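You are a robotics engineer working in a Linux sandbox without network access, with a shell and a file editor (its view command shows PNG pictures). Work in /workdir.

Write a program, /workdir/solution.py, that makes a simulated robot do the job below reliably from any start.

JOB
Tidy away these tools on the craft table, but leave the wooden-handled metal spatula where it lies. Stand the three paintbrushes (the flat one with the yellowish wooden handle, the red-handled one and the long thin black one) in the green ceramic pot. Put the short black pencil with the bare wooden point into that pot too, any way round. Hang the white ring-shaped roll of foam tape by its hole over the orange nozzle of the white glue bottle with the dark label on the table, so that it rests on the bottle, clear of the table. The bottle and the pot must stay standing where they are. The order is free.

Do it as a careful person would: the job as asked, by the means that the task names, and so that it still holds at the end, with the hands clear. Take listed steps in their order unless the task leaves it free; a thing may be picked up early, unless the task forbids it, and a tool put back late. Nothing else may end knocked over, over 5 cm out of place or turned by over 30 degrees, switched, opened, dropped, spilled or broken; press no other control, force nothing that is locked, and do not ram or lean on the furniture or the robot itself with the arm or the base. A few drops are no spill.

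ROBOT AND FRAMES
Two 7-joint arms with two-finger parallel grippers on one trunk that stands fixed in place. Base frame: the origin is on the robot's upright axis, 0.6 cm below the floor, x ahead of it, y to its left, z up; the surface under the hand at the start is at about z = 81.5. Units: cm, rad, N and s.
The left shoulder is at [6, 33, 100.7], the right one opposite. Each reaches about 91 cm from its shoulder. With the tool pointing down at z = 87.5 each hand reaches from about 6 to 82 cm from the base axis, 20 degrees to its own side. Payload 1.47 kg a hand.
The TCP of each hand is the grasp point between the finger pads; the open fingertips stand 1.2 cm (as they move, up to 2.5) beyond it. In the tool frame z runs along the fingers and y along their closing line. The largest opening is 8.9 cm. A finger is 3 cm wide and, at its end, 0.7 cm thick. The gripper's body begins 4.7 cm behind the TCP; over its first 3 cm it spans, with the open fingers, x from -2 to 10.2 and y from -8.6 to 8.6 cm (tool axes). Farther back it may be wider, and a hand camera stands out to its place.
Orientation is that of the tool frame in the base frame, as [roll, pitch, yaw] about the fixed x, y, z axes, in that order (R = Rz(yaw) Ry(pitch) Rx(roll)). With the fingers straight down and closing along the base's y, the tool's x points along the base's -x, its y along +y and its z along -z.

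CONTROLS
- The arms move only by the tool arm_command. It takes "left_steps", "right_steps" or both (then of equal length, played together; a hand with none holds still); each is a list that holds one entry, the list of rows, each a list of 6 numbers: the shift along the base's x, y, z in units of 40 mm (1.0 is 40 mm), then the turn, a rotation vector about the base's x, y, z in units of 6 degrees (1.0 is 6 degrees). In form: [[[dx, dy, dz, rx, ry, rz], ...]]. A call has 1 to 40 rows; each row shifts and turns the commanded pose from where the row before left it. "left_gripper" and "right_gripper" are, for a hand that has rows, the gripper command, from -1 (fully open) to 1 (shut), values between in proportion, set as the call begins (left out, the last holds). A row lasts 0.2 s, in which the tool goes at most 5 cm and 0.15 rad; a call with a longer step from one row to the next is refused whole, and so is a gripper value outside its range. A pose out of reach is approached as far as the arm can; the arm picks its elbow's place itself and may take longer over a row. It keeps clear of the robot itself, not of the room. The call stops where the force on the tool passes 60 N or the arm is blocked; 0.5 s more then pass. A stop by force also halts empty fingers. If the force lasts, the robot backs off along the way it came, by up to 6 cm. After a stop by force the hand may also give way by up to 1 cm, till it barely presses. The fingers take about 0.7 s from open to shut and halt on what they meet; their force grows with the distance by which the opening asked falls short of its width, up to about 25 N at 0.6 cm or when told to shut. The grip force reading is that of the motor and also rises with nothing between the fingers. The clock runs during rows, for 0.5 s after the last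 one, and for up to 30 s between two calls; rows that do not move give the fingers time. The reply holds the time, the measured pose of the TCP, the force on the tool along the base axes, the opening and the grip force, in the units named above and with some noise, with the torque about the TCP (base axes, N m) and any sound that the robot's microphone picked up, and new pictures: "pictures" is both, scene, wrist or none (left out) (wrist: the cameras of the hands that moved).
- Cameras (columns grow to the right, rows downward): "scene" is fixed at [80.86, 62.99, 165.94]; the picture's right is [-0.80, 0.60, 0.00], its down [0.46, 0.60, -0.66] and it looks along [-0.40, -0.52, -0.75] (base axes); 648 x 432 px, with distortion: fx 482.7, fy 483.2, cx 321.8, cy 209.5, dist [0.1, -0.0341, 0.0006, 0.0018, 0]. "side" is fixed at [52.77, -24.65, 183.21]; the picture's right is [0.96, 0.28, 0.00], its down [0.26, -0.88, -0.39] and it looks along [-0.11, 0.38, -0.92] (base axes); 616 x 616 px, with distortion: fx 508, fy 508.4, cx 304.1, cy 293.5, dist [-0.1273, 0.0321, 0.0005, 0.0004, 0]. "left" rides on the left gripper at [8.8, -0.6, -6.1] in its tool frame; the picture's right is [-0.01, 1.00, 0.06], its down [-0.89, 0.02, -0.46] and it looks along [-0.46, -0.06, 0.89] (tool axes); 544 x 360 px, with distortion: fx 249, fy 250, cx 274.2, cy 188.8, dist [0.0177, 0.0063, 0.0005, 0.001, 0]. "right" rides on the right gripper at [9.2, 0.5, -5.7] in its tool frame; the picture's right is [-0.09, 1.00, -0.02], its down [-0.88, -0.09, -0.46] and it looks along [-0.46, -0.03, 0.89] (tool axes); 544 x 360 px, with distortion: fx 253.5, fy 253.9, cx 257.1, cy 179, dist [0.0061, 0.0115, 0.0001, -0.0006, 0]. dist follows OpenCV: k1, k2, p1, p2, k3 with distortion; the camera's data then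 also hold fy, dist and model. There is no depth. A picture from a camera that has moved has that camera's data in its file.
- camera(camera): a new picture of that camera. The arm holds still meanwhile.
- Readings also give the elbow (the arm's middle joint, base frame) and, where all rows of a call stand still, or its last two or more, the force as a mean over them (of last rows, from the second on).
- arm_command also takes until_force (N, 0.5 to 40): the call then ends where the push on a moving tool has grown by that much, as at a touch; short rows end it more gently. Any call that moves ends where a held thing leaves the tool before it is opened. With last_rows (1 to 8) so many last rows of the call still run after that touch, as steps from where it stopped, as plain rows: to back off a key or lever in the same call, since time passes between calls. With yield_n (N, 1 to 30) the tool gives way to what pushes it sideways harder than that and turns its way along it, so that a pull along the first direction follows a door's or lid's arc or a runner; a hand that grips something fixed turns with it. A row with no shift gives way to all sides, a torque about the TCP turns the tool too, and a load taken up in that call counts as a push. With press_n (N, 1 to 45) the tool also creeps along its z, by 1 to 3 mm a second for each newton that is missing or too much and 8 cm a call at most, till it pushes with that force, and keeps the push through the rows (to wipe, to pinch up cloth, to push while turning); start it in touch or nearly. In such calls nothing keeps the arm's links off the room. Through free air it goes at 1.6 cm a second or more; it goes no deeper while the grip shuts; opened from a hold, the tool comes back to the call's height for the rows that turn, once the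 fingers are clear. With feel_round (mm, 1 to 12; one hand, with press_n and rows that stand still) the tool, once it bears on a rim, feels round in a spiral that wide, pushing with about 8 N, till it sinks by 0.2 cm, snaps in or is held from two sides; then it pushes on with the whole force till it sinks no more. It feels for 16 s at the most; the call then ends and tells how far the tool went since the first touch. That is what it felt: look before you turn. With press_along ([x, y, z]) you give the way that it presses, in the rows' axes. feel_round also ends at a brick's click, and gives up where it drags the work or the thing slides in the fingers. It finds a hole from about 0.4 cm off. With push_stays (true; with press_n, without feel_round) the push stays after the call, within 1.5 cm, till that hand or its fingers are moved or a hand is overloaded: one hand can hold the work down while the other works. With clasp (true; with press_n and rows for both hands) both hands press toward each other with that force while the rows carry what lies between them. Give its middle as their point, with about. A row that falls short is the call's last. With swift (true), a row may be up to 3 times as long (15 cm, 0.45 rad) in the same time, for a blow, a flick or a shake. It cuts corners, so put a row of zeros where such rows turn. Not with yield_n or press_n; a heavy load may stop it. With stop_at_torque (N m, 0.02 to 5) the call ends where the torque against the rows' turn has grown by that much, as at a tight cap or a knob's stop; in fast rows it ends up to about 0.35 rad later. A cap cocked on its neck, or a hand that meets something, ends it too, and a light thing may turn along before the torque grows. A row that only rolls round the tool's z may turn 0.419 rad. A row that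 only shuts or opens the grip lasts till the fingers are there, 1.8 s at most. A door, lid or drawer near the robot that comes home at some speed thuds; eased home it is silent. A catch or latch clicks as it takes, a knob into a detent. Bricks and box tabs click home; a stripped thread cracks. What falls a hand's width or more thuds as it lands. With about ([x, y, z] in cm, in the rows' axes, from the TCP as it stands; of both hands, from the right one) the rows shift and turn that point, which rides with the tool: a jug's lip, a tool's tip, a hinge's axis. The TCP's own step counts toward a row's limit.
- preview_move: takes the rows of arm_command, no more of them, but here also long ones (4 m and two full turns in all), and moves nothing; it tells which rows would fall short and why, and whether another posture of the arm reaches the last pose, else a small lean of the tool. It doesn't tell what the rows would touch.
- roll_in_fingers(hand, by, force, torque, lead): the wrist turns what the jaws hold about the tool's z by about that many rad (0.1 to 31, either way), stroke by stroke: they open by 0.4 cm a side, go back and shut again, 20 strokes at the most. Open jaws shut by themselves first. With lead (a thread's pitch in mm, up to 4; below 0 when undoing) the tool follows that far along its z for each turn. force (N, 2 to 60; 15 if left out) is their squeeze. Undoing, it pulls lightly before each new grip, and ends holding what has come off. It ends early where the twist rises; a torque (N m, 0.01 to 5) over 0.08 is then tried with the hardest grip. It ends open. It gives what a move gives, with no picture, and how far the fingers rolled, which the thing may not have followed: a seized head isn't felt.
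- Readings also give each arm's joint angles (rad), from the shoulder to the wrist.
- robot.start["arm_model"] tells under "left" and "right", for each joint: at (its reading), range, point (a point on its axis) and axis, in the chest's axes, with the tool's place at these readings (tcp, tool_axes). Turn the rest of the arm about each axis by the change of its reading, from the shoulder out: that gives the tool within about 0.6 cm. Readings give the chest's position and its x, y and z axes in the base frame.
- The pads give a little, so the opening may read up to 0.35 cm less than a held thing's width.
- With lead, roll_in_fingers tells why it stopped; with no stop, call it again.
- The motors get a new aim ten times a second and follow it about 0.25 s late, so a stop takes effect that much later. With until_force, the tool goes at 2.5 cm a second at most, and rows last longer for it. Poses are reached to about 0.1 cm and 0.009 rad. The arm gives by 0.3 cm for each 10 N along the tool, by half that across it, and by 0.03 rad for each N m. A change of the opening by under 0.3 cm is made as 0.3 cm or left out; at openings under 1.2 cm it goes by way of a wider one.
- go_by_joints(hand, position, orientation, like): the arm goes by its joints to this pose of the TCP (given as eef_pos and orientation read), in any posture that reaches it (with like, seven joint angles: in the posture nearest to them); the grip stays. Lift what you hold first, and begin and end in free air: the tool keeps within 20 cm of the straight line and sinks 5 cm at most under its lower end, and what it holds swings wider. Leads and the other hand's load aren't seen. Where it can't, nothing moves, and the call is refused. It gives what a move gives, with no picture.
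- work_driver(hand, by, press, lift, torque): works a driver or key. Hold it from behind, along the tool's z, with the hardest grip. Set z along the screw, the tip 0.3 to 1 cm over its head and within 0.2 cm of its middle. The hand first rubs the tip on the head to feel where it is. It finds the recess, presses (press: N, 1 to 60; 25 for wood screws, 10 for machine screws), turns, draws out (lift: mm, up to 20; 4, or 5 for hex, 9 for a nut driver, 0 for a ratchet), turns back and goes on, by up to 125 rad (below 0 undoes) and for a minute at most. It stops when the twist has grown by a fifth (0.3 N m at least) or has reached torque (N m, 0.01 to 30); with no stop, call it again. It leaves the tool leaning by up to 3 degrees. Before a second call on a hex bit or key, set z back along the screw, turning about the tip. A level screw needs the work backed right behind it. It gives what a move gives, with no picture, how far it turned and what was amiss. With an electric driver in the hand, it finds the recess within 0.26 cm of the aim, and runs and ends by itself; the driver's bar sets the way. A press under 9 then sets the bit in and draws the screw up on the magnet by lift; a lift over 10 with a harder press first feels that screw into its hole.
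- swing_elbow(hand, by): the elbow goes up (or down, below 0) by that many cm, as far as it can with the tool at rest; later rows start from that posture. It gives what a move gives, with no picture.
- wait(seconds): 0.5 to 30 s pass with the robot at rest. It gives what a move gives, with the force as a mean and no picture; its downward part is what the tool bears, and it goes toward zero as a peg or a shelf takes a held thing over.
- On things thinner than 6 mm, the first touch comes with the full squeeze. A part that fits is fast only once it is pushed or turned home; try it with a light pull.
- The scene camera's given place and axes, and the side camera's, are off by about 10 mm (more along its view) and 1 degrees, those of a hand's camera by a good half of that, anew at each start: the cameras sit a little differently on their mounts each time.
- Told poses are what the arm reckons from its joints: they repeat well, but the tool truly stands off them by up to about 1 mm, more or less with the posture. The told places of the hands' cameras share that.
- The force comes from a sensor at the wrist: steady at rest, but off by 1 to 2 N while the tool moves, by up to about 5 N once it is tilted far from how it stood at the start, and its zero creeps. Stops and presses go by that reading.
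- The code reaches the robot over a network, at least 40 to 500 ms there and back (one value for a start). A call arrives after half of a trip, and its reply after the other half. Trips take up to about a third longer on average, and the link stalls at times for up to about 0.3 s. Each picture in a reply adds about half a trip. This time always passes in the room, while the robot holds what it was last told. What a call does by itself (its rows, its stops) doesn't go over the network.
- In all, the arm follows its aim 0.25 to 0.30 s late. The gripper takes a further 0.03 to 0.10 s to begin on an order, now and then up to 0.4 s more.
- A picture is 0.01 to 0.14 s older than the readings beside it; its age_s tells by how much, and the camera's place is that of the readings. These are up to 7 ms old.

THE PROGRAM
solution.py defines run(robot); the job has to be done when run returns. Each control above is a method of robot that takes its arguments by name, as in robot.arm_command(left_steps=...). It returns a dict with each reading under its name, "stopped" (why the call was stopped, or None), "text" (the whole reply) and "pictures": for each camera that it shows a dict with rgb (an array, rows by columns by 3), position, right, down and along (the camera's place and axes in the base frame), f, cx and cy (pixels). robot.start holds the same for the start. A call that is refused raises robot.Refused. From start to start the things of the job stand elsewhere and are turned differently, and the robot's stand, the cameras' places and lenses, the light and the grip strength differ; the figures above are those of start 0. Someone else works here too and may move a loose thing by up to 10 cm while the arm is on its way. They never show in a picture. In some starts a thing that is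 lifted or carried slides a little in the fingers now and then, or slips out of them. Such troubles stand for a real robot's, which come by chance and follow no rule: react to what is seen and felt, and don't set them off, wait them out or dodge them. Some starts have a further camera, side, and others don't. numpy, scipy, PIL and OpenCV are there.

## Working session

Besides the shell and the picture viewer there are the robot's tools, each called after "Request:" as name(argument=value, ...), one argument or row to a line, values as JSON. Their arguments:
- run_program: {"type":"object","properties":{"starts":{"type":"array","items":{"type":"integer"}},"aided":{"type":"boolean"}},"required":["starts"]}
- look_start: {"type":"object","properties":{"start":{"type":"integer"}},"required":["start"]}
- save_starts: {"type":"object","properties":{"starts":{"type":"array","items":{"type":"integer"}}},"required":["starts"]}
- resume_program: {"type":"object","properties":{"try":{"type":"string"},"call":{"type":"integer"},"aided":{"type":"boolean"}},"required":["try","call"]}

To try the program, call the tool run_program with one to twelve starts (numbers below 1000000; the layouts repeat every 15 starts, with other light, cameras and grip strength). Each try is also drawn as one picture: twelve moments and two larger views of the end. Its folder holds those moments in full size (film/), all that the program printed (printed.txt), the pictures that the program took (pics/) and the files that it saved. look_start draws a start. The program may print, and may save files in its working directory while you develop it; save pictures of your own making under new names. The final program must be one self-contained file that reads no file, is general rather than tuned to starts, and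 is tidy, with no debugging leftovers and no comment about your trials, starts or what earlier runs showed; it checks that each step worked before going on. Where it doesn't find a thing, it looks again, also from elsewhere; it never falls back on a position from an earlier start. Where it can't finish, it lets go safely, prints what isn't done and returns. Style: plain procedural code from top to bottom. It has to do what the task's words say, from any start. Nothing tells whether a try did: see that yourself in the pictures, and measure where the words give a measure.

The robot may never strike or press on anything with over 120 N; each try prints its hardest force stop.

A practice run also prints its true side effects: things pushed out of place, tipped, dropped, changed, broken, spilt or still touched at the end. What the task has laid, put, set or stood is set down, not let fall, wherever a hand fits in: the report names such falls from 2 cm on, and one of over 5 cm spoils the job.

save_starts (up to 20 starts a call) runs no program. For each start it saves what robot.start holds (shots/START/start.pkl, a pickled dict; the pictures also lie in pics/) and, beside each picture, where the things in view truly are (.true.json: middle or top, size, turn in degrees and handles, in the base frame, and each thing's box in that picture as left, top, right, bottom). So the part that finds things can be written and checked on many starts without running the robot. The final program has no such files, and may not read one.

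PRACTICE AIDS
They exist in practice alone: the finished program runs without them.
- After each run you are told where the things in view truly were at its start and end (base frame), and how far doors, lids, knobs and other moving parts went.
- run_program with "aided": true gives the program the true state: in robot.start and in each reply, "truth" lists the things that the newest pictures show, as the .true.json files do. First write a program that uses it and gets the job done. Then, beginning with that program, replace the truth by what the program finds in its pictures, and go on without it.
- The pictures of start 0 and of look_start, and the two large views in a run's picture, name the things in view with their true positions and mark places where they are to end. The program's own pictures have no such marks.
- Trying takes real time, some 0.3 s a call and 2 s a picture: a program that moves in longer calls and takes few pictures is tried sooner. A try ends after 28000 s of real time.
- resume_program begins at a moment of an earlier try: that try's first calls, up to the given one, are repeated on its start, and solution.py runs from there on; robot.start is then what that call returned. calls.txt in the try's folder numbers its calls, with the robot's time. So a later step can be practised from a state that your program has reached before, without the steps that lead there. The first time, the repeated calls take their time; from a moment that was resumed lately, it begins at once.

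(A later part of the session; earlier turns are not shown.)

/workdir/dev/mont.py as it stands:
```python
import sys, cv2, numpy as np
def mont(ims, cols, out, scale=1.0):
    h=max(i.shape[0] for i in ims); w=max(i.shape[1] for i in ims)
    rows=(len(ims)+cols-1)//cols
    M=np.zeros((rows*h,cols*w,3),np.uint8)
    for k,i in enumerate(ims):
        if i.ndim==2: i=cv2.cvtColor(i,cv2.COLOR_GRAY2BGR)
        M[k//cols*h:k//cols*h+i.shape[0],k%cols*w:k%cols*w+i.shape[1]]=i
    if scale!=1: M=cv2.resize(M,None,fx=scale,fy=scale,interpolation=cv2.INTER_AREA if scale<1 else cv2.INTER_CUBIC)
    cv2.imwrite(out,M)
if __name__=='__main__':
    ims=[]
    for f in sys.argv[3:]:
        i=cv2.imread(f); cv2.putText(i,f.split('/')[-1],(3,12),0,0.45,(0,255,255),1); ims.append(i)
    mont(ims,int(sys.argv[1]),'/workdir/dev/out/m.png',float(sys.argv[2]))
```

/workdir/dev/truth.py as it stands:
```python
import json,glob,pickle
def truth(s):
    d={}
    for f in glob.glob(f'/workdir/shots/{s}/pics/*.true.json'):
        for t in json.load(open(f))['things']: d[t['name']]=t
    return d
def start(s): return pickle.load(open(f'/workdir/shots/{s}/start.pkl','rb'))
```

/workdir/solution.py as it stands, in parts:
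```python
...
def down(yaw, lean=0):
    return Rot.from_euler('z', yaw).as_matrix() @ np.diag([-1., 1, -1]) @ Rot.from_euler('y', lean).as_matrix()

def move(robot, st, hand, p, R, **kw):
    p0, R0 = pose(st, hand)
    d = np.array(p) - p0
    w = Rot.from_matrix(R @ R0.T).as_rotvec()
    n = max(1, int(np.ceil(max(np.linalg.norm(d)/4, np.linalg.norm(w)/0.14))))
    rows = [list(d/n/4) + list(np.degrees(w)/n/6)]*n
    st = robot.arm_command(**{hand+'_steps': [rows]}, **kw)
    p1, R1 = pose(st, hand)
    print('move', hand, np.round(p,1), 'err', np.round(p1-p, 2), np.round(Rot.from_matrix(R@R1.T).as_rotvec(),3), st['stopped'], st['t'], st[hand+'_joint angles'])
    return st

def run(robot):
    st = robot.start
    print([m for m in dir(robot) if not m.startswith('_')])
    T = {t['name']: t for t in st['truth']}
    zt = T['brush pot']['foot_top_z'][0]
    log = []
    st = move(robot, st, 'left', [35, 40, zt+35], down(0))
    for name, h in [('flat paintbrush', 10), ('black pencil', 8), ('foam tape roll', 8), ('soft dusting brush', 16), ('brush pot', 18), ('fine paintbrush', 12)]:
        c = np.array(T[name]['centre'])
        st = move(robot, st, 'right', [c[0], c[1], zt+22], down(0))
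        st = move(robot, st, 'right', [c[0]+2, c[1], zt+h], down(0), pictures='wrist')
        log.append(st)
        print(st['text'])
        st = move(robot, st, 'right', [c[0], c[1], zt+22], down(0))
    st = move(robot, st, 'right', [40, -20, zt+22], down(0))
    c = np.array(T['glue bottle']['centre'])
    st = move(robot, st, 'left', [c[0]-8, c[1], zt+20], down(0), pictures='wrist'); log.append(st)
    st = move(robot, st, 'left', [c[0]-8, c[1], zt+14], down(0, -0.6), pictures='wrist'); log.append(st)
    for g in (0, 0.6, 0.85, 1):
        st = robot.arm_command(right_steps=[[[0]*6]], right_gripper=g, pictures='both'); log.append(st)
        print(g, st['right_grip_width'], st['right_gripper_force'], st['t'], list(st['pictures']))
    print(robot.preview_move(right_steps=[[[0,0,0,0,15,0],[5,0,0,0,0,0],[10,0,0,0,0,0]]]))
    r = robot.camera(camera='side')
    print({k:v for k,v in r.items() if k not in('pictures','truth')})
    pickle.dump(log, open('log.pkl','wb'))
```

View /workdir/dev/out/m.png

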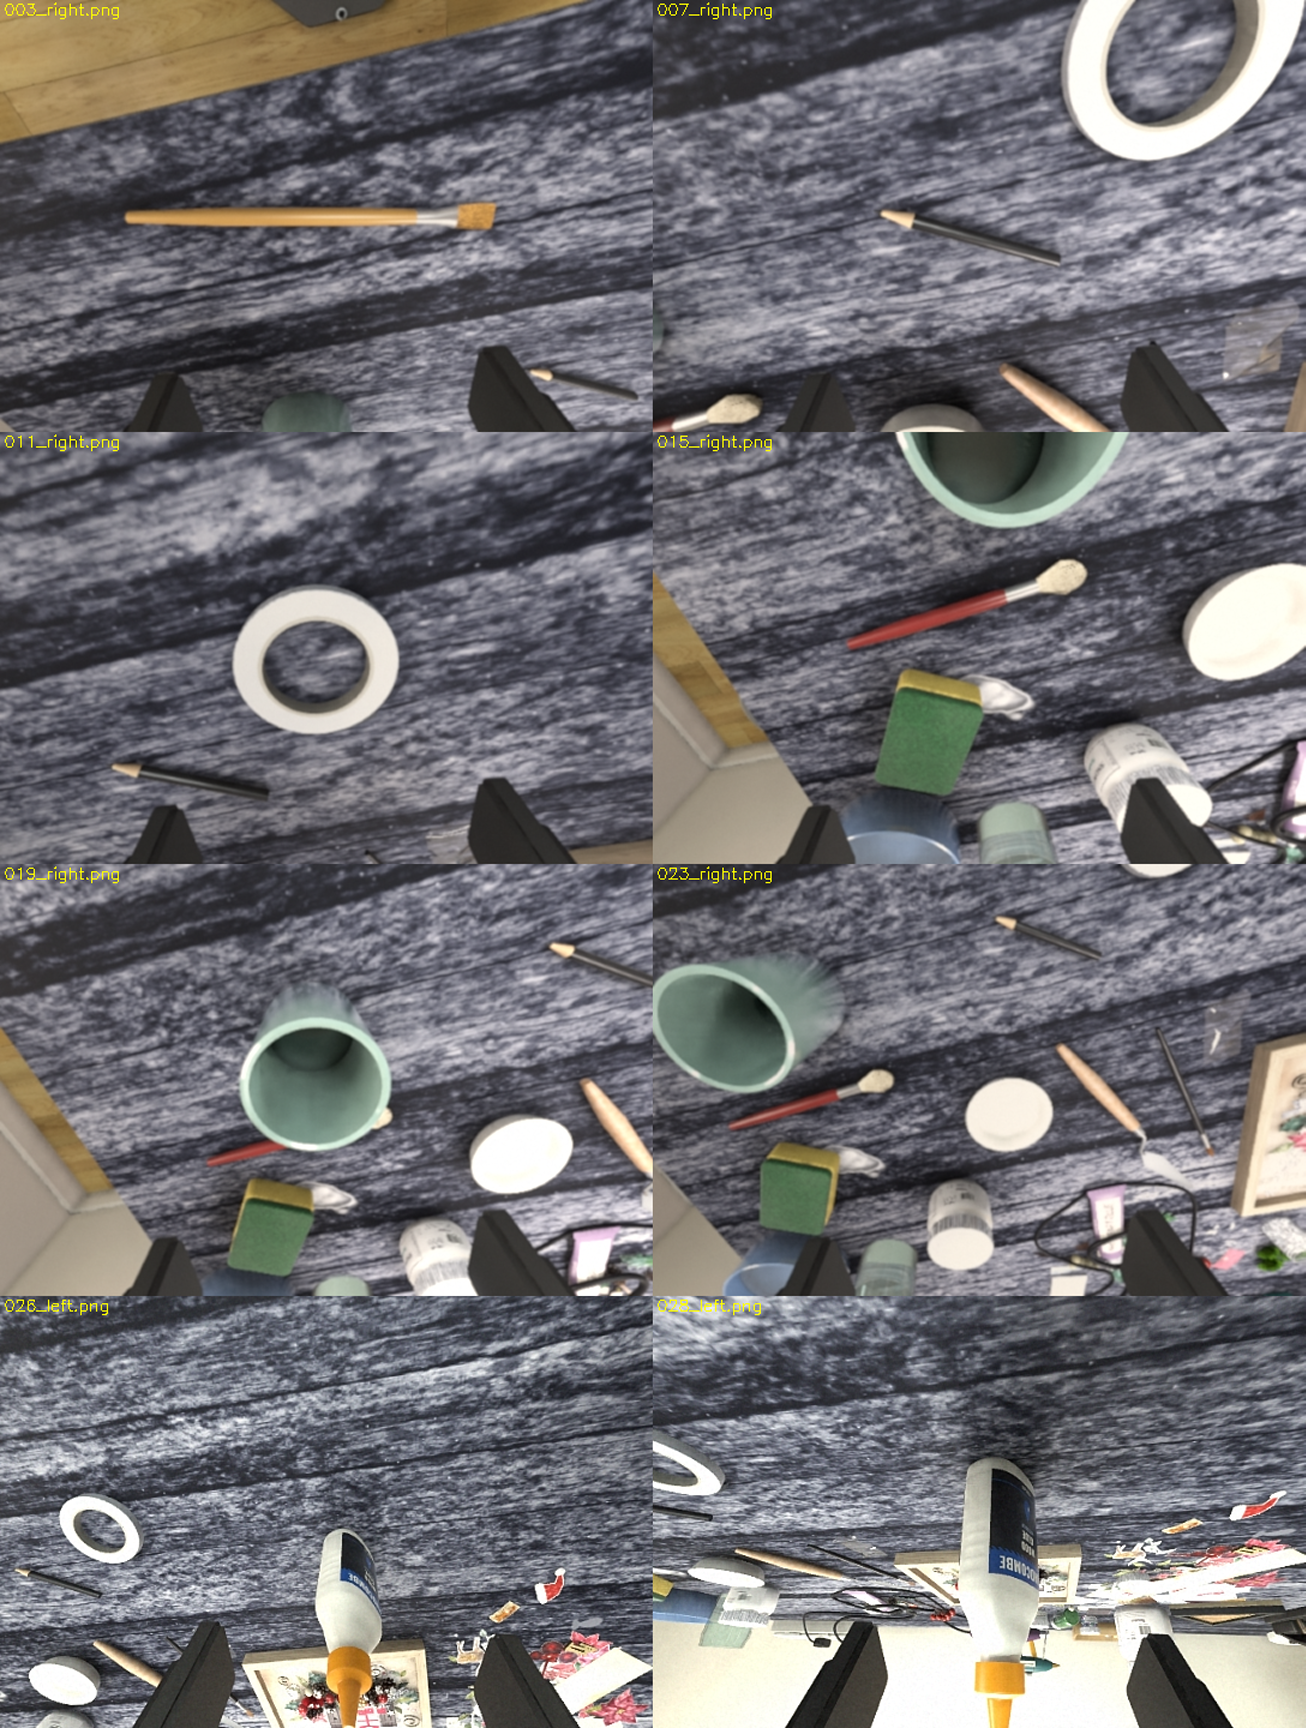

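```bash
cd /workdir/dev; cat > kin0.py <<'E'
import numpy as np, pickle, re
from scipy.spatial.transform import Rotation as Rot
from truth import *
import cv2
st=start(0)
def rod(v): return cv2.Rodrigues(np.asarray(v,float))[0]
def log(R): return Rot.from_matrix(R).as_rotvec()
def fk(m,q):
    R=np.eye(3); t=np.array(st['chest position'],float)
    P=[];A=[]
    for i in range(7):
        p=np.array(m['point'][i]); a=np.array(m['axis'][i]); a/=np.linalg.norm(a)
        P.append(R@p+t); A.append(R@a)
        Ri=rod(a*(q[i]-m['at'][i]))
        t=t+R@(p-Ri@p); R=R@Ri
    return R@np.array(m['tcp'])+t, R@np.array(m['tool_axes']).T, np.array(P), np.array(A)
def ik(m,q,p,R,it=20):
    q=np.array(q,float)
    for _ in range(it):
        p0,R0,P,A=fk(m,q)
        e=np.r_[(p-p0)/100,log(R@R0.T)]
        J=np.vstack([np.cross(A,(p0-P)/100).T,A.T])
        q+=J.T@np.linalg.solve(J@J.T+1e-4*np.eye(6),e)
    return q
if __name__=='__main__':
  for h in ('left','right'):
    m=st['arm_model'][h]
    print(h, [np.round(x,2) for x in fk(m,np.zeros(7))])
    q=np.array(st[h+'_joint angles'])
    for l in open('/workdir/runs/003_start0/printed.txt'):
        if l.startswith('move '+h):
            q1=np.array(eval(l[l.rindex('['):]))
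            p0,R0,_,_=fk(m,q); p1,R1,_,_=fk(m,q1)
            qq=q
            for s in np.linspace(0,1,20): qq=ik(m,qq,p0+s*(p1-p0),rod(s*log(R1@R0.T))@R0,4)
            print(p1.round(1),q1,(qq-q1).round(2)); q=q1
E
python3 kin0.py; python3 -c "
from truth import *
for s in range(20):
    st=start(s); print(s,st['left_joint angles'],st['right_joint angles'],st['chest position'])"
```

```text
left [array([ -4.1 ,  32.98, 188.93]), array([[-1.,  0.,  0.],
       [-0., -1.,  0.],
       [ 0.,  0.,  1.]]), array([[  6.  ,  32.99, 100.71],
       [  6.  ,  32.99, 100.71],
       [  6.  ,  32.99, 130.01],
       [ 11.25,  32.99, 130.01],
       [  3.5 ,  32.99, 164.25],
       [  3.5 ,  32.99, 164.25],
       [ -4.11,  32.99, 173.95]]), array([[ 0.,  0., -1.],
       [ 0.,  1.,  0.],
       [ 0.,  0., -1.],
       [ 0.,  1., -0.],
       [ 0., -0., -1.],
       [ 0.,  1., -0.],
       [-0., -0., -1.]])]
[ 35.   40.  116.4] [ 1.21  -0.948 -0.667  1.906 -0.579  1.995 -2.627] [ 0. -0. -0. -0. -0.  0.  0.]
[ 41.9  42.9 101.5] [ 1.26  -1.049 -1.009  2.178 -0.826  1.667 -2.655] [-0.  0. -0.  0.  0. -0. -0.]
[41.9 43.  95.4] [ 0.829 -1.503 -1.086  2.784 -1.405  1.15  -2.574] [ 0.   -0.01 -0.   -0.   -0.    0.01  0.  ]
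right [array([ -4.1 , -33.01, 188.94]), array([[-1.,  0.,  0.],
       [-0., -1.,  0.],
       [ 0.,  0.,  1.]]), array([[  6.  , -33.01, 100.71],
       [  6.  , -33.01, 100.71],
       [  6.  , -33.02, 130.01],
       [ 11.25, -33.01, 130.01],
       [  3.5 , -33.01, 164.26],
       [  3.5 , -33.01, 164.26],
       [ -4.1 , -33.01, 173.96]]), array([[ 0.,  0.,  1.],
       [-0.,  1.,  0.],
       [ 0.,  0.,  1.],
       [-0.,  1.,  0.],
       [ 0., -0.,  1.],
       [ 0.,  1., -0.],
       [ 0.,  0.,  1.]])]
[ 38.5  -9.3 103.5] [ 0.66  -0.26  -0.026  2.115 -0.007  1.285 -2.505] [ 0. -0. -0. -0. -0.  0.  0.]
[40.4 -9.3 91.5] [ 0.644 -0.105 -0.04   2.316 -0.005  0.932 -2.532] [ 0. -0. -0.  0. -0.  0.  0.]
[ 38.4  -9.3 103.6] [ 0.651 -0.264 -0.017  2.117 -0.005  1.285 -2.506] [ 0. -0. -0. -0. -0.  0.  0.]
[ 54.7   9.4 103.6] [ 0.696  0.705  0.042  0.84  -0.026  1.599 -2.416] [ 0.01 -0.   -0.02  0.    0.01 -0.   -0.01]
[56.6  9.4 89.6] [ 0.693  0.738  0.007  1.187 -0.005  1.218 -2.442] [-0.02  0.    0.03 -0.   -0.02  0.    0.01]
[ 54.5   9.4 103.4] [ 0.7    0.698  0.037  0.857 -0.023  1.59  -2.416] [ 0.01 -0.   -0.03  0.    0.02 -0.   -0.01]
[ 47.6  17.5 103.6] [ 0.855  0.785  0.066  0.703 -0.047  1.656 -2.243] [ 0.   -0.   -0.01  0.    0.01 -0.   -0.  ]
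[49.6 17.5 89.5] [ 0.838  0.775  0.033  1.127 -0.024  1.241 -2.272] [-0.02  0.    0.03 -0.   -0.02  0.    0.01]
[ 47.5  17.5 103.4] [ 0.857  0.764  0.061  0.745 -0.042  1.632 -2.244] [ 0.01 -0.   -0.02  0.    0.02 -0.   -0.01]
[ 67.4 -13.8 103.5] [ 0.323  0.681 -0.04   0.883  0.026  1.576 -2.848] [-0. -0.  0.  0. -0. -0.  0.]
[ 69.4 -13.7  97.5] [ 0.311  0.744 -0.03   0.951  0.021  1.445 -2.855] [ 0.01  0.   -0.01 -0.    0.01  0.   -0.  ]
[ 67.4 -13.7 103.6] [ 0.314  0.688 -0.019  0.869  0.014  1.585 -2.841] [ 0.    0.   -0.01 -0.    0.01  0.   -0.  ]
[ 57.5 -11.4 103.7] [ 0.44   0.279 -0.052  1.489  0.016  1.372 -2.754] [-0.05 -0.    0.06  0.   -0.02 -0.    0.01]
[ 59.6 -11.5  99.5] [ 0.426  0.358 -0.051  1.497  0.012  1.29  -2.765] [ 0.    0.   -0.01 -0.    0.    0.   -0.  ]
[ 57.5 -11.5 103.5] [ 0.431  0.276 -0.04   1.499  0.009  1.365 -2.749] [ 0.01  0.   -0.01 -0.    0.    0.   -0.  ]
[ 62.5   1.9 103.5] [ 0.548  0.906  0.021  0.494 -0.016  1.738 -2.583] [ 0.01 -0.   -0.02  0.    0.02 -0.   -0.  ]
[ 62.6   1.9 103.2] [ 0.546  0.906  0.023  0.501 -0.016  1.731 -2.583] [ 0. -0. -0. -0.  0. -0. -0.]
[ 62.6   2.1 103.4] [ 0.553  0.965  0.01   0.389 -0.007  1.78  -2.583] [-0.   -0.02  0.01  0.04 -0.01 -0.02  0.  ]
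[ 39.8 -20.  103.4] [ 0.497 -0.401 -0.11   2.241 -0.044  1.297 -2.735] [-0.13  2.06  0.11 -3.68  0.03  1.62 -0.05]
0 [1.299, -0.719, -0.476, 1.881, -0.325, 1.904, -2.325] [0.675, -0.195, -0.01, 1.745, -0.002, 1.59, -2.477] [-0.0, -0.01, 100.71]
1 [0.565, -0.258, 0.021, 1.655, 0.005, 1.745, -2.559] [1.309, -0.339, -0.548, 1.41, -0.194, 2.016, -2.44] [0.03, -0.01, 100.71]
2 [1.573, -0.396, -0.937, 1.967, -0.321, 1.424, -2.417] [1.471, -0.892, -0.757, 2.114, -0.571, 1.731, -2.307] [-0.01, -0.01, 100.7]
3 [0.962, -0.286, -0.3, 1.607, -0.086, 1.808, -2.489] [1.155, -0.452, -0.436, 1.728, -0.192, 1.824, -2.433] [-0.01, -0.01, 100.7]
4 [0.644, -0.099, -0.117, 1.901, -0.012, 1.339, -2.611] [1.58, -0.682, -0.862, 2.002, -0.499, 1.62, -2.323] [-0.02, -0.0, 100.71]
5 [0.714, -0.229, -0.079, 1.656, -0.017, 1.712, -2.506] [1.136, -0.546, -0.429, 1.892, -0.222, 1.752, -2.417] [0.0, 0.01, 100.68]
6 [1.314, -0.323, -0.841, 1.962, -0.243, 1.407, -2.602] [1.068, -0.471, -0.396, 2.049, -0.176, 1.531, -2.424] [0.01, -0.0, 100.7]
7 [1.138, -0.52, -0.447, 2.049, -0.216, 1.571, -2.398] [1.124, -0.553, -0.635, 2.143, -0.318, 1.464, -2.541] [-0.0, -0.0, 100.72]
8 [0.819, -0.209, -0.19, 1.464, -0.042, 1.883, -2.522] [1.223, -0.658, -0.469, 1.941, -0.286, 1.791, -2.365] [-0.01, 0.01, 100.7]
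9 [0.977, -0.445, -0.326, 1.936, -0.14, 1.628, -2.468] [1.119, -0.487, -0.428, 1.99, -0.194, 1.6, -2.412] [0.01, 0.01, 100.69]
10 [1.25, -0.483, -0.738, 2.175, -0.326, 1.349, -2.496] [1.145, -0.304, -0.621, 2.007, -0.178, 1.386, -2.562] [-0.01, -0.01, 100.71]
11 [0.941, -0.389, -0.29, 1.895, -0.108, 1.62, -2.477] [1.222, -0.466, -0.471, 1.663, -0.216, 1.892, -2.416] [0.02, -0.01, 100.7]
12 [1.121, -0.398, -0.419, 1.906, -0.159, 1.602, -2.414] [1.147, -0.401, -0.648, 2.119, -0.244, 1.354, -2.55] [-0.0, 0.02, 100.7]
13 [0.99, -0.23, -0.482, 2.004, -0.108, 1.344, -2.599] [1.108, -0.482, -0.421, 1.979, -0.188, 1.607, -2.414] [-0.0, -0.0, 100.69]
14 [-0.442, 0.136, -0.297, 1.573, 0.04, 1.438, 2.4] [1.145, -0.314, -0.623, 2.018, -0.185, 1.384, -2.562] [0.02, -0.0, 100.69]
15 [1.309, -0.817, -0.503, 2.079, -0.37, 1.799, -2.281] [0.648, -0.141, -0.01, 1.452, -0.003, 1.831, -2.506] [-0.0, 0.01, 100.71]
16 [-0.81, -0.236, 0.15, 1.784, 0.035, 1.592, 2.48] [1.246, -0.461, -0.483, 1.616, -0.223, 1.93, -2.416] [0.01, 0.01, 100.71]
17 [0.764, -0.248, -0.096, 2.035, -0.023, 1.353, -2.466] [1.475, -0.749, -0.871, 2.059, -0.55, 1.614, -2.41] [0.01, -0.01, 100.69]
18 [1.159, -0.337, -0.438, 1.744, -0.141, 1.702, -2.417] [1.22, -0.515, -0.459, 1.662, -0.237, 1.937, -2.416] [0.01, -0.0, 100.7]
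19 [0.902, -0.344, -0.248, 2.016, -0.084, 1.459, -2.464] [1.176, -0.579, -0.457, 1.967, -0.246, 1.702, -2.386] [0.01, 0.02, 100.7]
```

```bash
cd /workdir && python3 - <<'E'
s=open('solution.py').read()
s=s[:s.index('def run(robot)')]
open('dev/exp_head.py','w').write(s)
s+='''
def run(robot):
    st = robot.start
    log = []
    st = move(robot, st, 'right', [42, -10, 112], down(0))
    st = move(robot, st, 'left', [42, 23, 123], down(0))
    st = move(robot, st, 'left', [42, 10, 123], down(-np.pi/2, -np.radians(63)))
    z=[[[0]*6]]
    for yaw in (0, -90, -180, -270):
        st = move(robot, st, 'right', [42, -10, 112], down(np.radians(yaw)))
        for g in ((-1, 0.35, 0.75) if yaw == -90 else (0.5,)):
            st = robot.arm_command(right_steps=z, right_gripper=g)
            r = robot.camera(camera='left'); st['pictures']=r['pictures']
            if g != 0.35 and g != 0.75:
                st['pictures'].update(robot.camera(camera='scene')['pictures'])
            log.append(st)
    st = move(robot, st, 'right', [72, -20, 100], down(np.radians(-180)))
    for p in ([60, 15, 125],):
        st = robot.go_by_joints(hand='left', position=p, orientation=list(Rot.from_matrix(down(-np.pi/2, -np.radians(63))).as_euler('xyz')))
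        print(st['text'])
        for c in ('left','scene','side'): st['pictures'].update(robot.camera(camera=c)['pictures'])
        log.append(st)
    pickle.dump(log, open('log.pkl','wb'))
'''
open('solution.py','w').write(s)
E
```

```text
(no output)
```

Request:
run_program(
  starts=[0],
  aided=true,
)

```text
start 0: the program ran to its end; ended at 38 s after 28 calls; force stops 0; side effects: none; picture: runs/004_start0/film.png
truly, at the start (base frame, cm): paste spatula middle [74.7, 19.0, 82.3], turned -140.0 degrees; flat paintbrush middle [38.5, -9.3, 81.9], turned 84.0 degrees; brush pot middle [57.5, -11.4, 86.4], turned 96.0 degrees; soft dusting brush middle [67.4, -13.7, 82.0], turned 102.0 degrees; fine paintbrush middle [71.4, 24.5, 81.8], turned 30.0 degrees; black pencil middle [54.6, 9.4, 81.8], turned -113.0 degrees; foam tape roll middle [47.6, 17.5, 81.9], turned 48.0 degrees; glue bottle middle [49.9, 43.0, 90.0], turned -149.0 degrees
truly, at the end (base frame, cm): paste spatula middle [74.7, 19.0, 82.3], turned -140.0 degrees; flat paintbrush middle [38.5, -9.3, 81.9], turned 84.0 degrees; brush pot middle [57.5, -11.4, 86.4], turned 96.0 degrees; soft dusting brush middle [67.4, -13.7, 82.0], turned 102.0 degrees; fine paintbrush middle [71.4, 24.5, 81.8], turned 30.0 degrees; black pencil middle [54.6, 9.4, 81.8], turned -113.0 degrees; foam tape roll middle [47.6, 17.5, 81.9], turned 48.0 degrees; glue bottle middle [49.9, 43.0, 90.0], turned -149.0 degrees; sponge middle [77.6, -17.6, 83.1]; snow paint jar lid middle [82.7, -0.3, 87.6], turned -123.0 degrees; sponge water bowl middle [92.1, -23.0, 83.8], turned -83.0 degrees; brush water jar middle [92.3, -10.6, 86.4], turned -83.0 degrees; snow paint jar middle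 [82.7, -0.3, 84.5], turned -123.0 degrees; small sorting dish middle [69.9, 5.7, 82.9], turned -73.0 degrees; clear wrapper middle [64.1, 26.0, 81.8], its own corners [[60.6, 26.9, 81.6], [61.4, 23.8, 82.0], [67.7, 25.1, 81.6], [66.8, 28.4, 81.5]], 100% lying open
move right [ 42 -10 112] err [-0.03 -0.01 -0.04] [-0.001  0.     0.   ] None 1.1 [0.639, -0.161, -0.063, 1.775, -0.009, 1.525, -2.564]
move left [ 42  23 123] err [ 0.06 -0.04  0.05] [ 0.002 -0.003  0.002] None 2.5 [1.405, -0.347, -0.819, 1.47, -0.264, 1.906, -2.615]
move left [ 42  10 123] err [-0.04  0.36 -0.05] [-0.027 -0.037 -0.055] None 6.2 [3.06, -1.99, -0.005, 2.026, -1.51, 2.063, -3.06]
move right [ 42 -10 112] err [ 0.    0.01 -0.01] [-0.001  0.002  0.   ] None 7.1 [0.639, -0.159, -0.063, 1.775, -0.01, 1.525, -2.564]
move right [ 42 -10 112] err [-0.04  0.06 -0.01] [0.    0.001 0.004] None 12.2 [0.518, -0.157, 0.047, 1.773, 0.007, 1.527, -1.004]
move right [ 42 -10 112] err [ 0.01 -0.09 -0.03] [-0.002 -0.002 -0.002] None 20.7 [0.398, -0.161, 0.15, 1.775, 0.026, 1.527, 0.543]
move right [ 42 -10 112] err [-0.05  0.05  0.05] [-0.002 -0.    -0.002] None 25.6 [0.274, -0.166, 0.262, 1.773, 0.044, 1.527, 2.101]
move right [ 72 -20 100] err [-0.05 -0.02  0.04] [-0.001 -0.002  0.   ] None 30.5 [0.119, 0.873, 0.206, 0.667, -0.157, 1.614, 0.244]
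t: 36.9
left_eef_pos: [60.04, 15.03, 125.04]
left_orientation: [3.141, 1.096, 1.567]
left_wrist_force: [-0.7, 0.3, 1.0]
left_moment: [0.13, -0.06, 0.09]
left_grip_width: 8.89
left_gripper_force: 0.1
left_joint angles: [2.155, -0.599, -1.723, 1.335, 0.452, 1.337, 1.824]
left_elbow: [19.8, 44.5, 124.5]
right_eef_pos: [71.94, -20.01, 100.06]
right_orientation: [-3.142, 0.0, -0.002]
right_wrist_force: [0.5, -0.3, 0.0]
right_moment: [0.04, 0.07, 0.0]
right_grip_width: 2.23
right_gripper_force: 0.0
right_joint angles: [0.119, 0.871, 0.206, 0.668, -0.157, 1.613, 0.246]
right_elbow: [31.4, -28.89, 115.71]
chest position: [-0.01, -0.0, 100.71]
chest axes: [[1.0, 0.0001, 0.0001], [-0.0001, 1.0, -0.0001], [-0.0001, 0.0001, 1.0]]
```

```bash
cd /workdir/dev; cat > geo.py <<'E'
import pickle, numpy as np, cv2
from scipy.spatial.transform import Rotation as Rot
from mont import mont
def proj(c,P):
    d=P-c['position']; x=d@c['right']; y=d@c['down']; z=d@c['along']
    x=x/z;y=y/z; r=x*x+y*y; k1,k2,p1,p2,k3=c['dist']; f=1+k1*r+k2*r*r
    return np.stack([(x*f+2*p1*x*y+p2*(r+2*x*x))*c['f']+c['cx'],(y*f+p1*(r+2*y*y)+2*p2*x*y)*c['fy']+c['cy']],-1)
def plane(c,o,a,b,ra,rb,s,step=2,gamma=0.6):
    A,B=np.meshgrid(np.arange(ra[0],ra[1],1/s),np.arange(rb[0],rb[1],1/s))
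    uv=proj(c,o+A[...,None]*a+B[...,None]*b).astype(np.float32)
    im=cv2.remap(c['rgb'][...,::-1].copy(),uv[...,0],uv[...,1],cv2.INTER_CUBIC)
    im=(255*(im/255)**gamma).astype(np.uint8)
    for x in range(ra[0],ra[1],step):
        for y in range(rb[0],rb[1],step):
            cv2.circle(im,(int((x-ra[0])*s),int((y-rb[0])*s)),1,(0,0,255),-1)
        cv2.putText(im,str(x),(int((x-ra[0])*s)-6,10),0,0.35,(255,0,0))
    for y in range(rb[0],rb[1],step): cv2.putText(im,str(y),(0,int((y-rb[0])*s)+4),0,0.35,(255,0,0))
    return im
if __name__=='__main__':
    L=pickle.load(open('/workdir/runs/004_start0/log.pkl','rb'))
    ims=[]
    for st in L[:6]:
        p=np.array(st['right_eef_pos']); R=Rot.from_euler('xyz',st['right_orientation']).as_matrix()
        c=st['pictures']['left']
        a=R[:,0] if abs(R[0,0])>0.7 else R[:,1]
        ims.append(plane(c,p,a,R[:,2],(-12,14),(-24,4),18))
    mont(ims,3,'out/m.png')
E
python3 geo.py
```

```text
(no output)
```

View /workdir/dev/out/m.png

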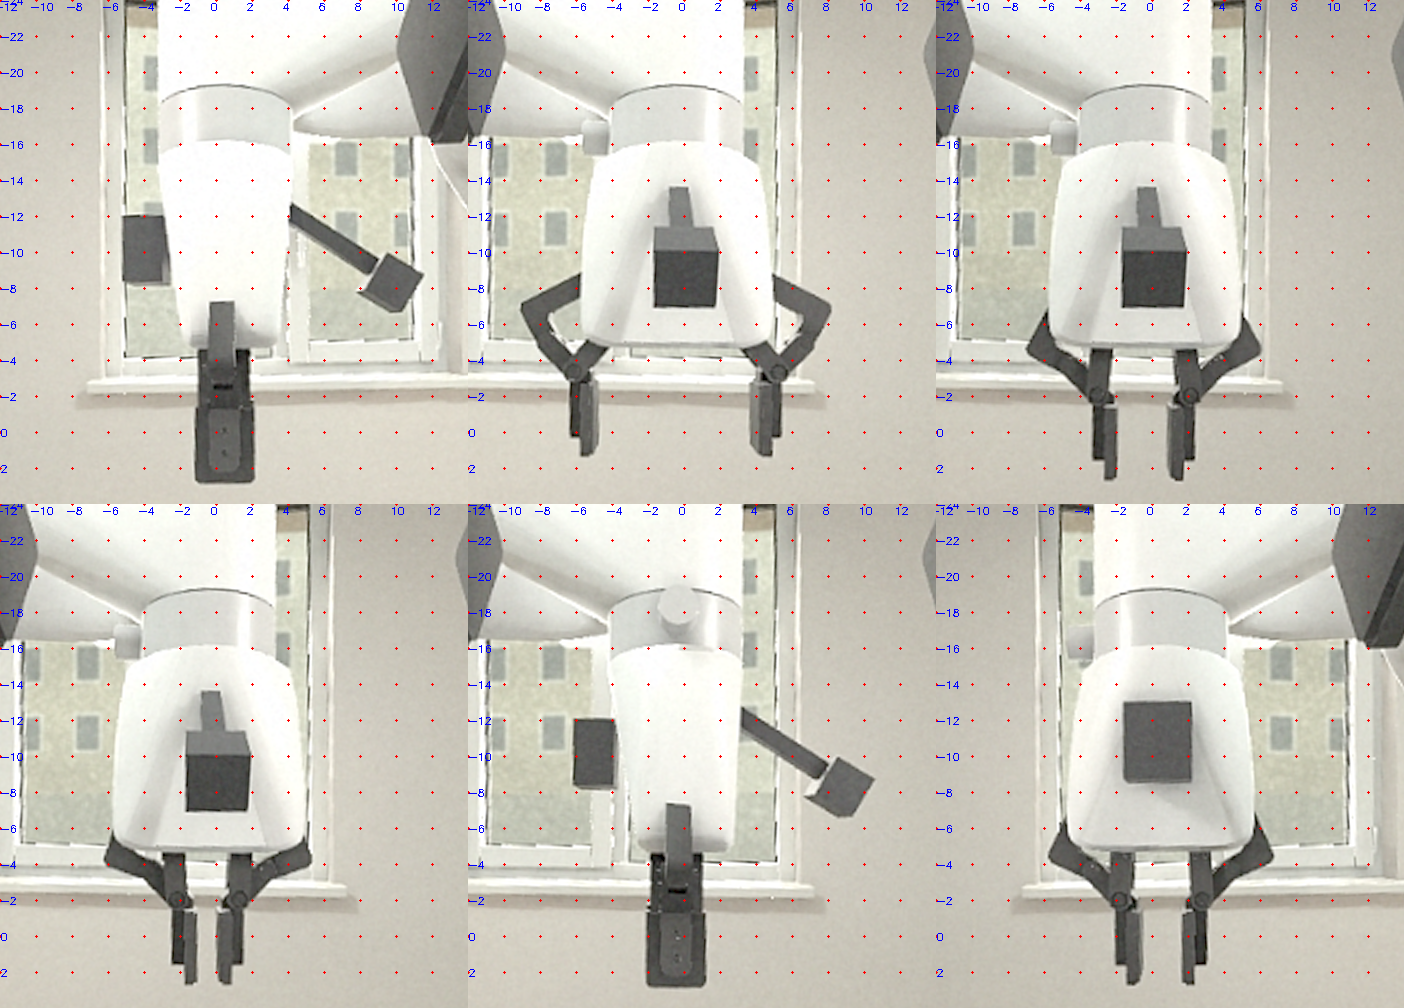

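```bash
cd /workdir/dev; cat > geo2.py <<'E'
from geo import *
import kin0
L=pickle.load(open('/workdir/runs/004_start0/log.pkl','rb'))
st=L[-1]
m=kin0.st['arm_model']['right']
p,R,P,A=kin0.fk(m,st['right_joint angles'])
fwd=A[4]; side=A[3]; up=np.cross(fwd,side)
print(P,fwd,side,up, (P[3]-P[4])@np.array([fwd,side,up]).T)
ims=[]
c=st['pictures']['left']; ims.append(plane(c,P[4],fwd,-up,(-44,20),(-16,28),10,4,1.5))
c=st['pictures']['side']; ims.append(plane(c,P[4],fwd,-side,(-44,20),(-16,16),10,4,1.5))
for s,h in ((0,'right'),(0,'left'),(4,'right'),(2,'left')):
    st=kin0.start(s);m=st['arm_model'][h]
    p,R,P,A=kin0.fk(m,st[h+'_joint angles'])
    fwd=A[4]*(1 if h=='right' else -1); side=A[5]
    c=st['pictures']['side']; ims.append(plane(c,P[4],fwd,-side,(-44,20),(-16,16),10,4,1.5))
mont(ims,2,'out/m.png')
E
python3 geo2.py
```

```text
[[  6.         -33.01       100.71      ]
 [  6.         -33.01       100.71      ]
 [ 28.26027029 -30.35368685 119.58129479]
 [ 31.41149852 -28.88885133 115.64949907]
 [ 64.58891049 -21.80478699 124.72984421]
 [ 64.58891049 -21.80478699 124.72984421]
 [ 71.95375655 -19.95377143 115.02906672]] [0.96900682 0.24348037 0.04175025] [-0.24699961  0.95629533  0.15649418] [-0.00182231 -0.16195622  0.98679626] [-3.42530759e+01 -6.71008894e-04 -7.75268297e+00]
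```

View /workdir/dev/out/m.png

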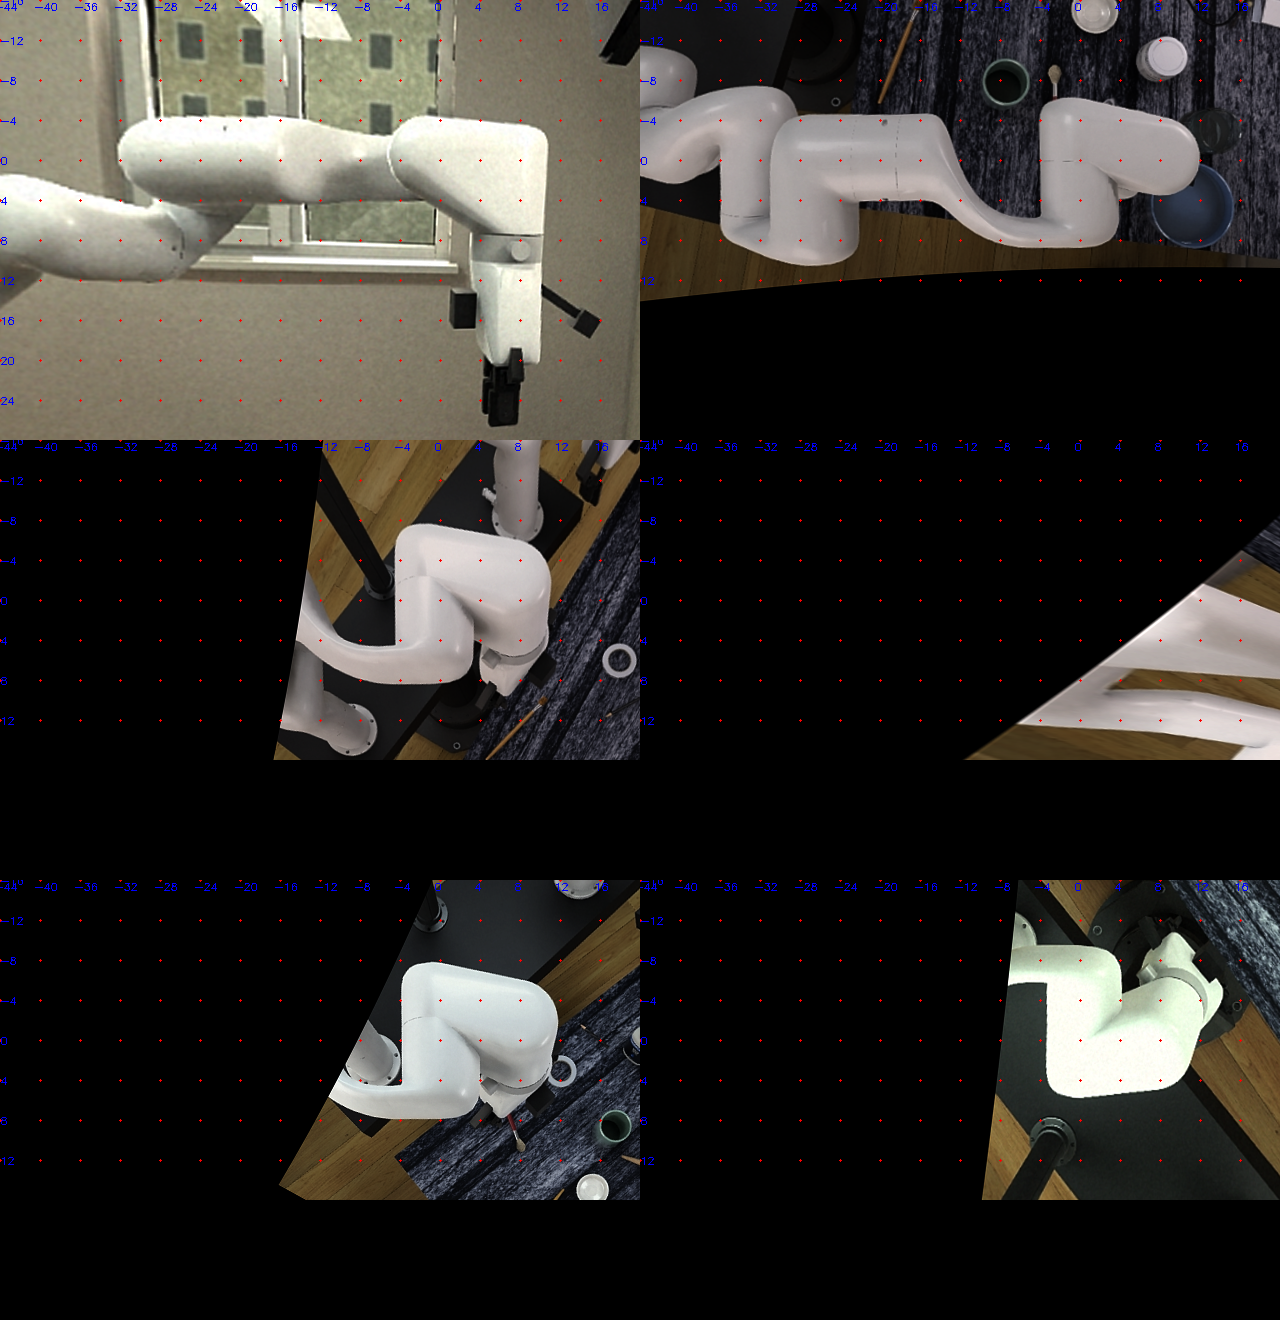

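```bash
cd /workdir
cat > solution.py <<'E'
import pickle
import numpy as np
from scipy.spatial.transform import Rotation as Rot
PI=np.pi
def here(st, hand):
    return np.r_[st[hand+'_eef_pos'], st[hand+'_orientation']]
def move(robot, st, hand, goal, **kw):
    a = here(st, hand); goal=np.array(goal,float)
    a[3:] = goal[3:] + (a[3:]-goal[3:]+PI) % (2*PI) - PI
    n = max(1, int(np.ceil(max(np.linalg.norm((goal-a)[:3])/4, np.abs((goal-a)[3:]).sum()/0.14))))
    P = np.linspace(a, goal, n+1); R = Rot.from_euler('xyz', P[:,3:])
    rows = np.c_[np.diff(P[:,:3],axis=0)/4, np.degrees((R[1:]*R[:-1].inv()).as_rotvec())/6].tolist()+[[0]*6]
    st = robot.arm_command(**{hand+'_steps': [rows]}, **kw)
    e=here(st,hand)[:3]-goal[:3]
    if np.abs(e).max()>0.3: print(hand, goal.round(1), e.round(1), st['stopped'], st[hand+'_joint angles'])
    return st

def run(robot):
    st = robot.start
    T = {t['name']: t for t in st['truth']}
    zt = T['brush pot']['foot_top_z'][0]
    log = [st]
    top = max(st['left_eef_pos'][2], st['right_eef_pos'][2])
    def park(hand, s):
        return robot.go_by_joints(hand=hand, position=[34, 46*s, top], orientation=[PI, -0.2, 0.4*s], like=[-0.4,-0.4,0,2,0,1.5,0])
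    for hand, s in (('left',1),('right',-1)): st=park(hand,s)
    for hand, s in (('right',-1),('left',1)):
        for x,y,z,pitch,yaw in [(46,26,top,-0.47,0),(46,8,top,-0.47,0),(38,8,zt+25,-0.47,-0.9),(70,6,zt+25,-0.47,0),(62,30,zt+25,-0.47,0),(56,16,zt+25,0.1,0),(42,30,zt+25,-0.47,1.57)]:
            st = move(robot, st, hand, [x,y*s,z,PI,pitch,yaw*s], pictures='wrist'); log.append(st)
        st = move(robot, st, hand, [34,46*s,top,PI,-0.2,0.4*s])
    pickle.dump(log, open('log.pkl','wb'))
E
```

```text
(no output)
```

Request:
run_program(
  starts=[1,2,3,5],
  aided=true,
)

```text
start 1: the program ran to its end; ended at 47 s after 18 calls; force stops 0; side effects: none; picture: runs/005_start1/film.png
truly, at the start (base frame, cm): paste spatula middle [79.8, -0.8, 84.9], turned -153.0 degrees; flat paintbrush middle [38.5, -24.8, 84.6], turned 79.0 degrees; brush pot middle [38.9, 4.4, 89.2], turned 42.0 degrees; soft dusting brush middle [64.4, -32.8, 84.7], turned 87.0 degrees; fine paintbrush middle [77.9, 5.5, 84.5], turned 16.0 degrees; black pencil middle [61.9, -7.9, 84.5], turned 96.0 degrees; foam tape roll middle [53.0, -2.6, 84.6], turned 151.0 degrees; glue bottle middle [62.1, 10.0, 93.4], turned -74.0 degrees
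truly, at the end (base frame, cm): paste spatula middle [79.8, -0.8, 84.9], turned -153.0 degrees; flat paintbrush middle [38.5, -24.8, 84.6], turned 79.0 degrees; brush pot middle [38.9, 4.4, 89.2], turned 42.0 degrees; soft dusting brush middle [64.4, -32.8, 84.7], turned 87.0 degrees; fine paintbrush middle [77.9, 5.5, 84.5], turned 16.0 degrees; black pencil middle [61.9, -7.9, 84.5], turned 96.0 degrees; foam tape roll middle [53.0, -2.6, 84.6], turned 151.0 degrees; glue bottle middle [62.1, 10.0, 93.4], turned -74.0 degrees

start 2: the program ran to its end; ended at 50 s after 18 calls; force stops 0; side effects: none; picture: runs/005_start2/film.png
truly, at the start (base frame, cm): paste spatula middle [76.6, 2.5, 72.4], turned -152.0 degrees; flat paintbrush middle [37.6, -29.7, 72.1], turned 83.0 degrees; brush pot middle [55.5, -29.1, 76.1], turned -24.0 degrees; soft dusting brush middle [62.4, -21.5, 72.2], turned 84.0 degrees; fine paintbrush middle [74.7, 8.0, 72.0], turned 18.0 degrees; black pencil middle [42.9, -13.5, 72.0], turned 96.0 degrees; foam tape roll middle [58.6, 7.2, 72.1], turned -153.0 degrees; glue bottle middle [63.5, 18.6, 79.2], turned -162.0 degrees; clear wrapper middle [69.0, 10.5, 72.2], its own corners [[65.9, 11.0, 71.7], [66.4, 8.7, 71.7], [72.1, 10.5, 71.7], [71.7, 12.0, 71.8]], 71% lying open
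truly, at the end (base frame, cm): paste spatula middle [76.6, 2.5, 72.4], turned -152.0 degrees; flat paintbrush middle [37.6, -29.7, 72.1], turned 83.0 degrees; brush pot middle [55.5, -29.1, 76.1], turned -24.0 degrees; soft dusting brush middle [62.4, -21.5, 72.2], turned 84.0 degrees; fine paintbrush middle [74.7, 8.0, 72.0], turned 18.0 degrees; black pencil middle [42.9, -13.5, 72.0], turned 96.0 degrees; foam tape roll middle [58.6, 7.2, 72.1], turned -153.0 degrees; glue bottle middle [63.5, 18.6, 79.2], turned -162.0 degrees

start 3: the program ran to its end; ended at 51 s after 18 calls; force stops 0; side effects: none; picture: runs/005_start3/film.png
truly, at the start (base frame, cm): paste spatula middle [76.5, -2.3, 85.9], turned -153.0 degrees; flat paintbrush middle [42.4, -34.7, 85.6], turned 77.0 degrees; brush pot middle [47.1, -7.2, 90.3], turned 143.0 degrees; soft dusting brush middle [60.1, -31.0, 85.7], turned -80.0 degrees; fine paintbrush middle [74.5, 4.0, 85.5], turned 16.0 degrees; black pencil middle [33.6, 1.2, 85.5], turned 4.0 degrees; foam tape roll middle [36.4, 11.4, 85.6], turned 0.0 degrees; glue bottle middle [49.2, 11.7, 94.1], turned -35.0 degrees
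truly, at the end (base frame, cm): paste spatula middle [76.5, -2.3, 85.9], turned -153.0 degrees; flat paintbrush middle [42.4, -34.7, 85.6], turned 77.0 degrees; brush pot middle [47.1, -7.2, 90.3], turned 143.0 degrees; soft dusting brush middle [60.1, -31.0, 85.7], turned -80.0 degrees; fine paintbrush middle [74.5, 4.0, 85.5], turned 16.0 degrees; black pencil middle [33.6, 1.2, 85.5], turned 4.0 degrees; foam tape roll middle [36.4, 11.4, 85.6], turned 0.0 degrees; glue bottle middle [49.2, 11.7, 94.1], turned -35.0 degrees

start 5: the program ran to its end; ended at 54 s after 18 calls; force stops 0; side effects: none; picture: runs/005_start5/film.png
truly, at the start (base frame, cm): paste spatula middle [84.6, 5.2, 80.7], turned -149.0 degrees; flat paintbrush middle [57.9, -19.6, 80.4], turned -109.0 degrees; brush pot middle [57.0, -5.0, 84.9], turned 170.0 degrees; soft dusting brush middle [71.9, -23.9, 80.5], turned -67.0 degrees; fine paintbrush middle [82.4, 11.1, 80.3], turned 20.0 degrees; black pencil middle [41.9, -18.4, 80.3], turned 106.0 degrees; foam tape roll middle [50.4, 3.1, 80.4], turned 92.0 degrees; glue bottle middle [53.7, 14.0, 88.3], turned -162.0 degrees
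truly, at the end (base frame, cm): paste spatula middle [84.6, 5.2, 80.7], turned -149.0 degrees; flat paintbrush middle [57.9, -19.6, 80.4], turned -109.0 degrees; brush pot middle [57.0, -5.0, 84.9], turned 170.0 degrees; soft dusting brush middle [71.9, -23.9, 80.5], turned -67.0 degrees; fine paintbrush middle [82.4, 11.1, 80.3], turned 20.0 degrees; black pencil middle [41.9, -18.4, 80.3], turned 106.0 degrees; foam tape roll middle [50.4, 3.1, 80.4], turned 92.0 degrees; glue bottle middle [53.7, 14.0, 88.3], turned -162.0 degrees
```

```bash
df -h /workdir | tail -1; du -sh /workdir/runs/*
```

```text
/dev/vda        252G  1.6G   80G   2% /
2.0M	/workdir/runs/002_start1
24M	/workdir/runs/003_start0
22M	/workdir/runs/004_start0
23M	/workdir/runs/005_start1
23M	/workdir/runs/005_start2
23M	/workdir/runs/005_start3
23M	/workdir/runs/005_start5
```

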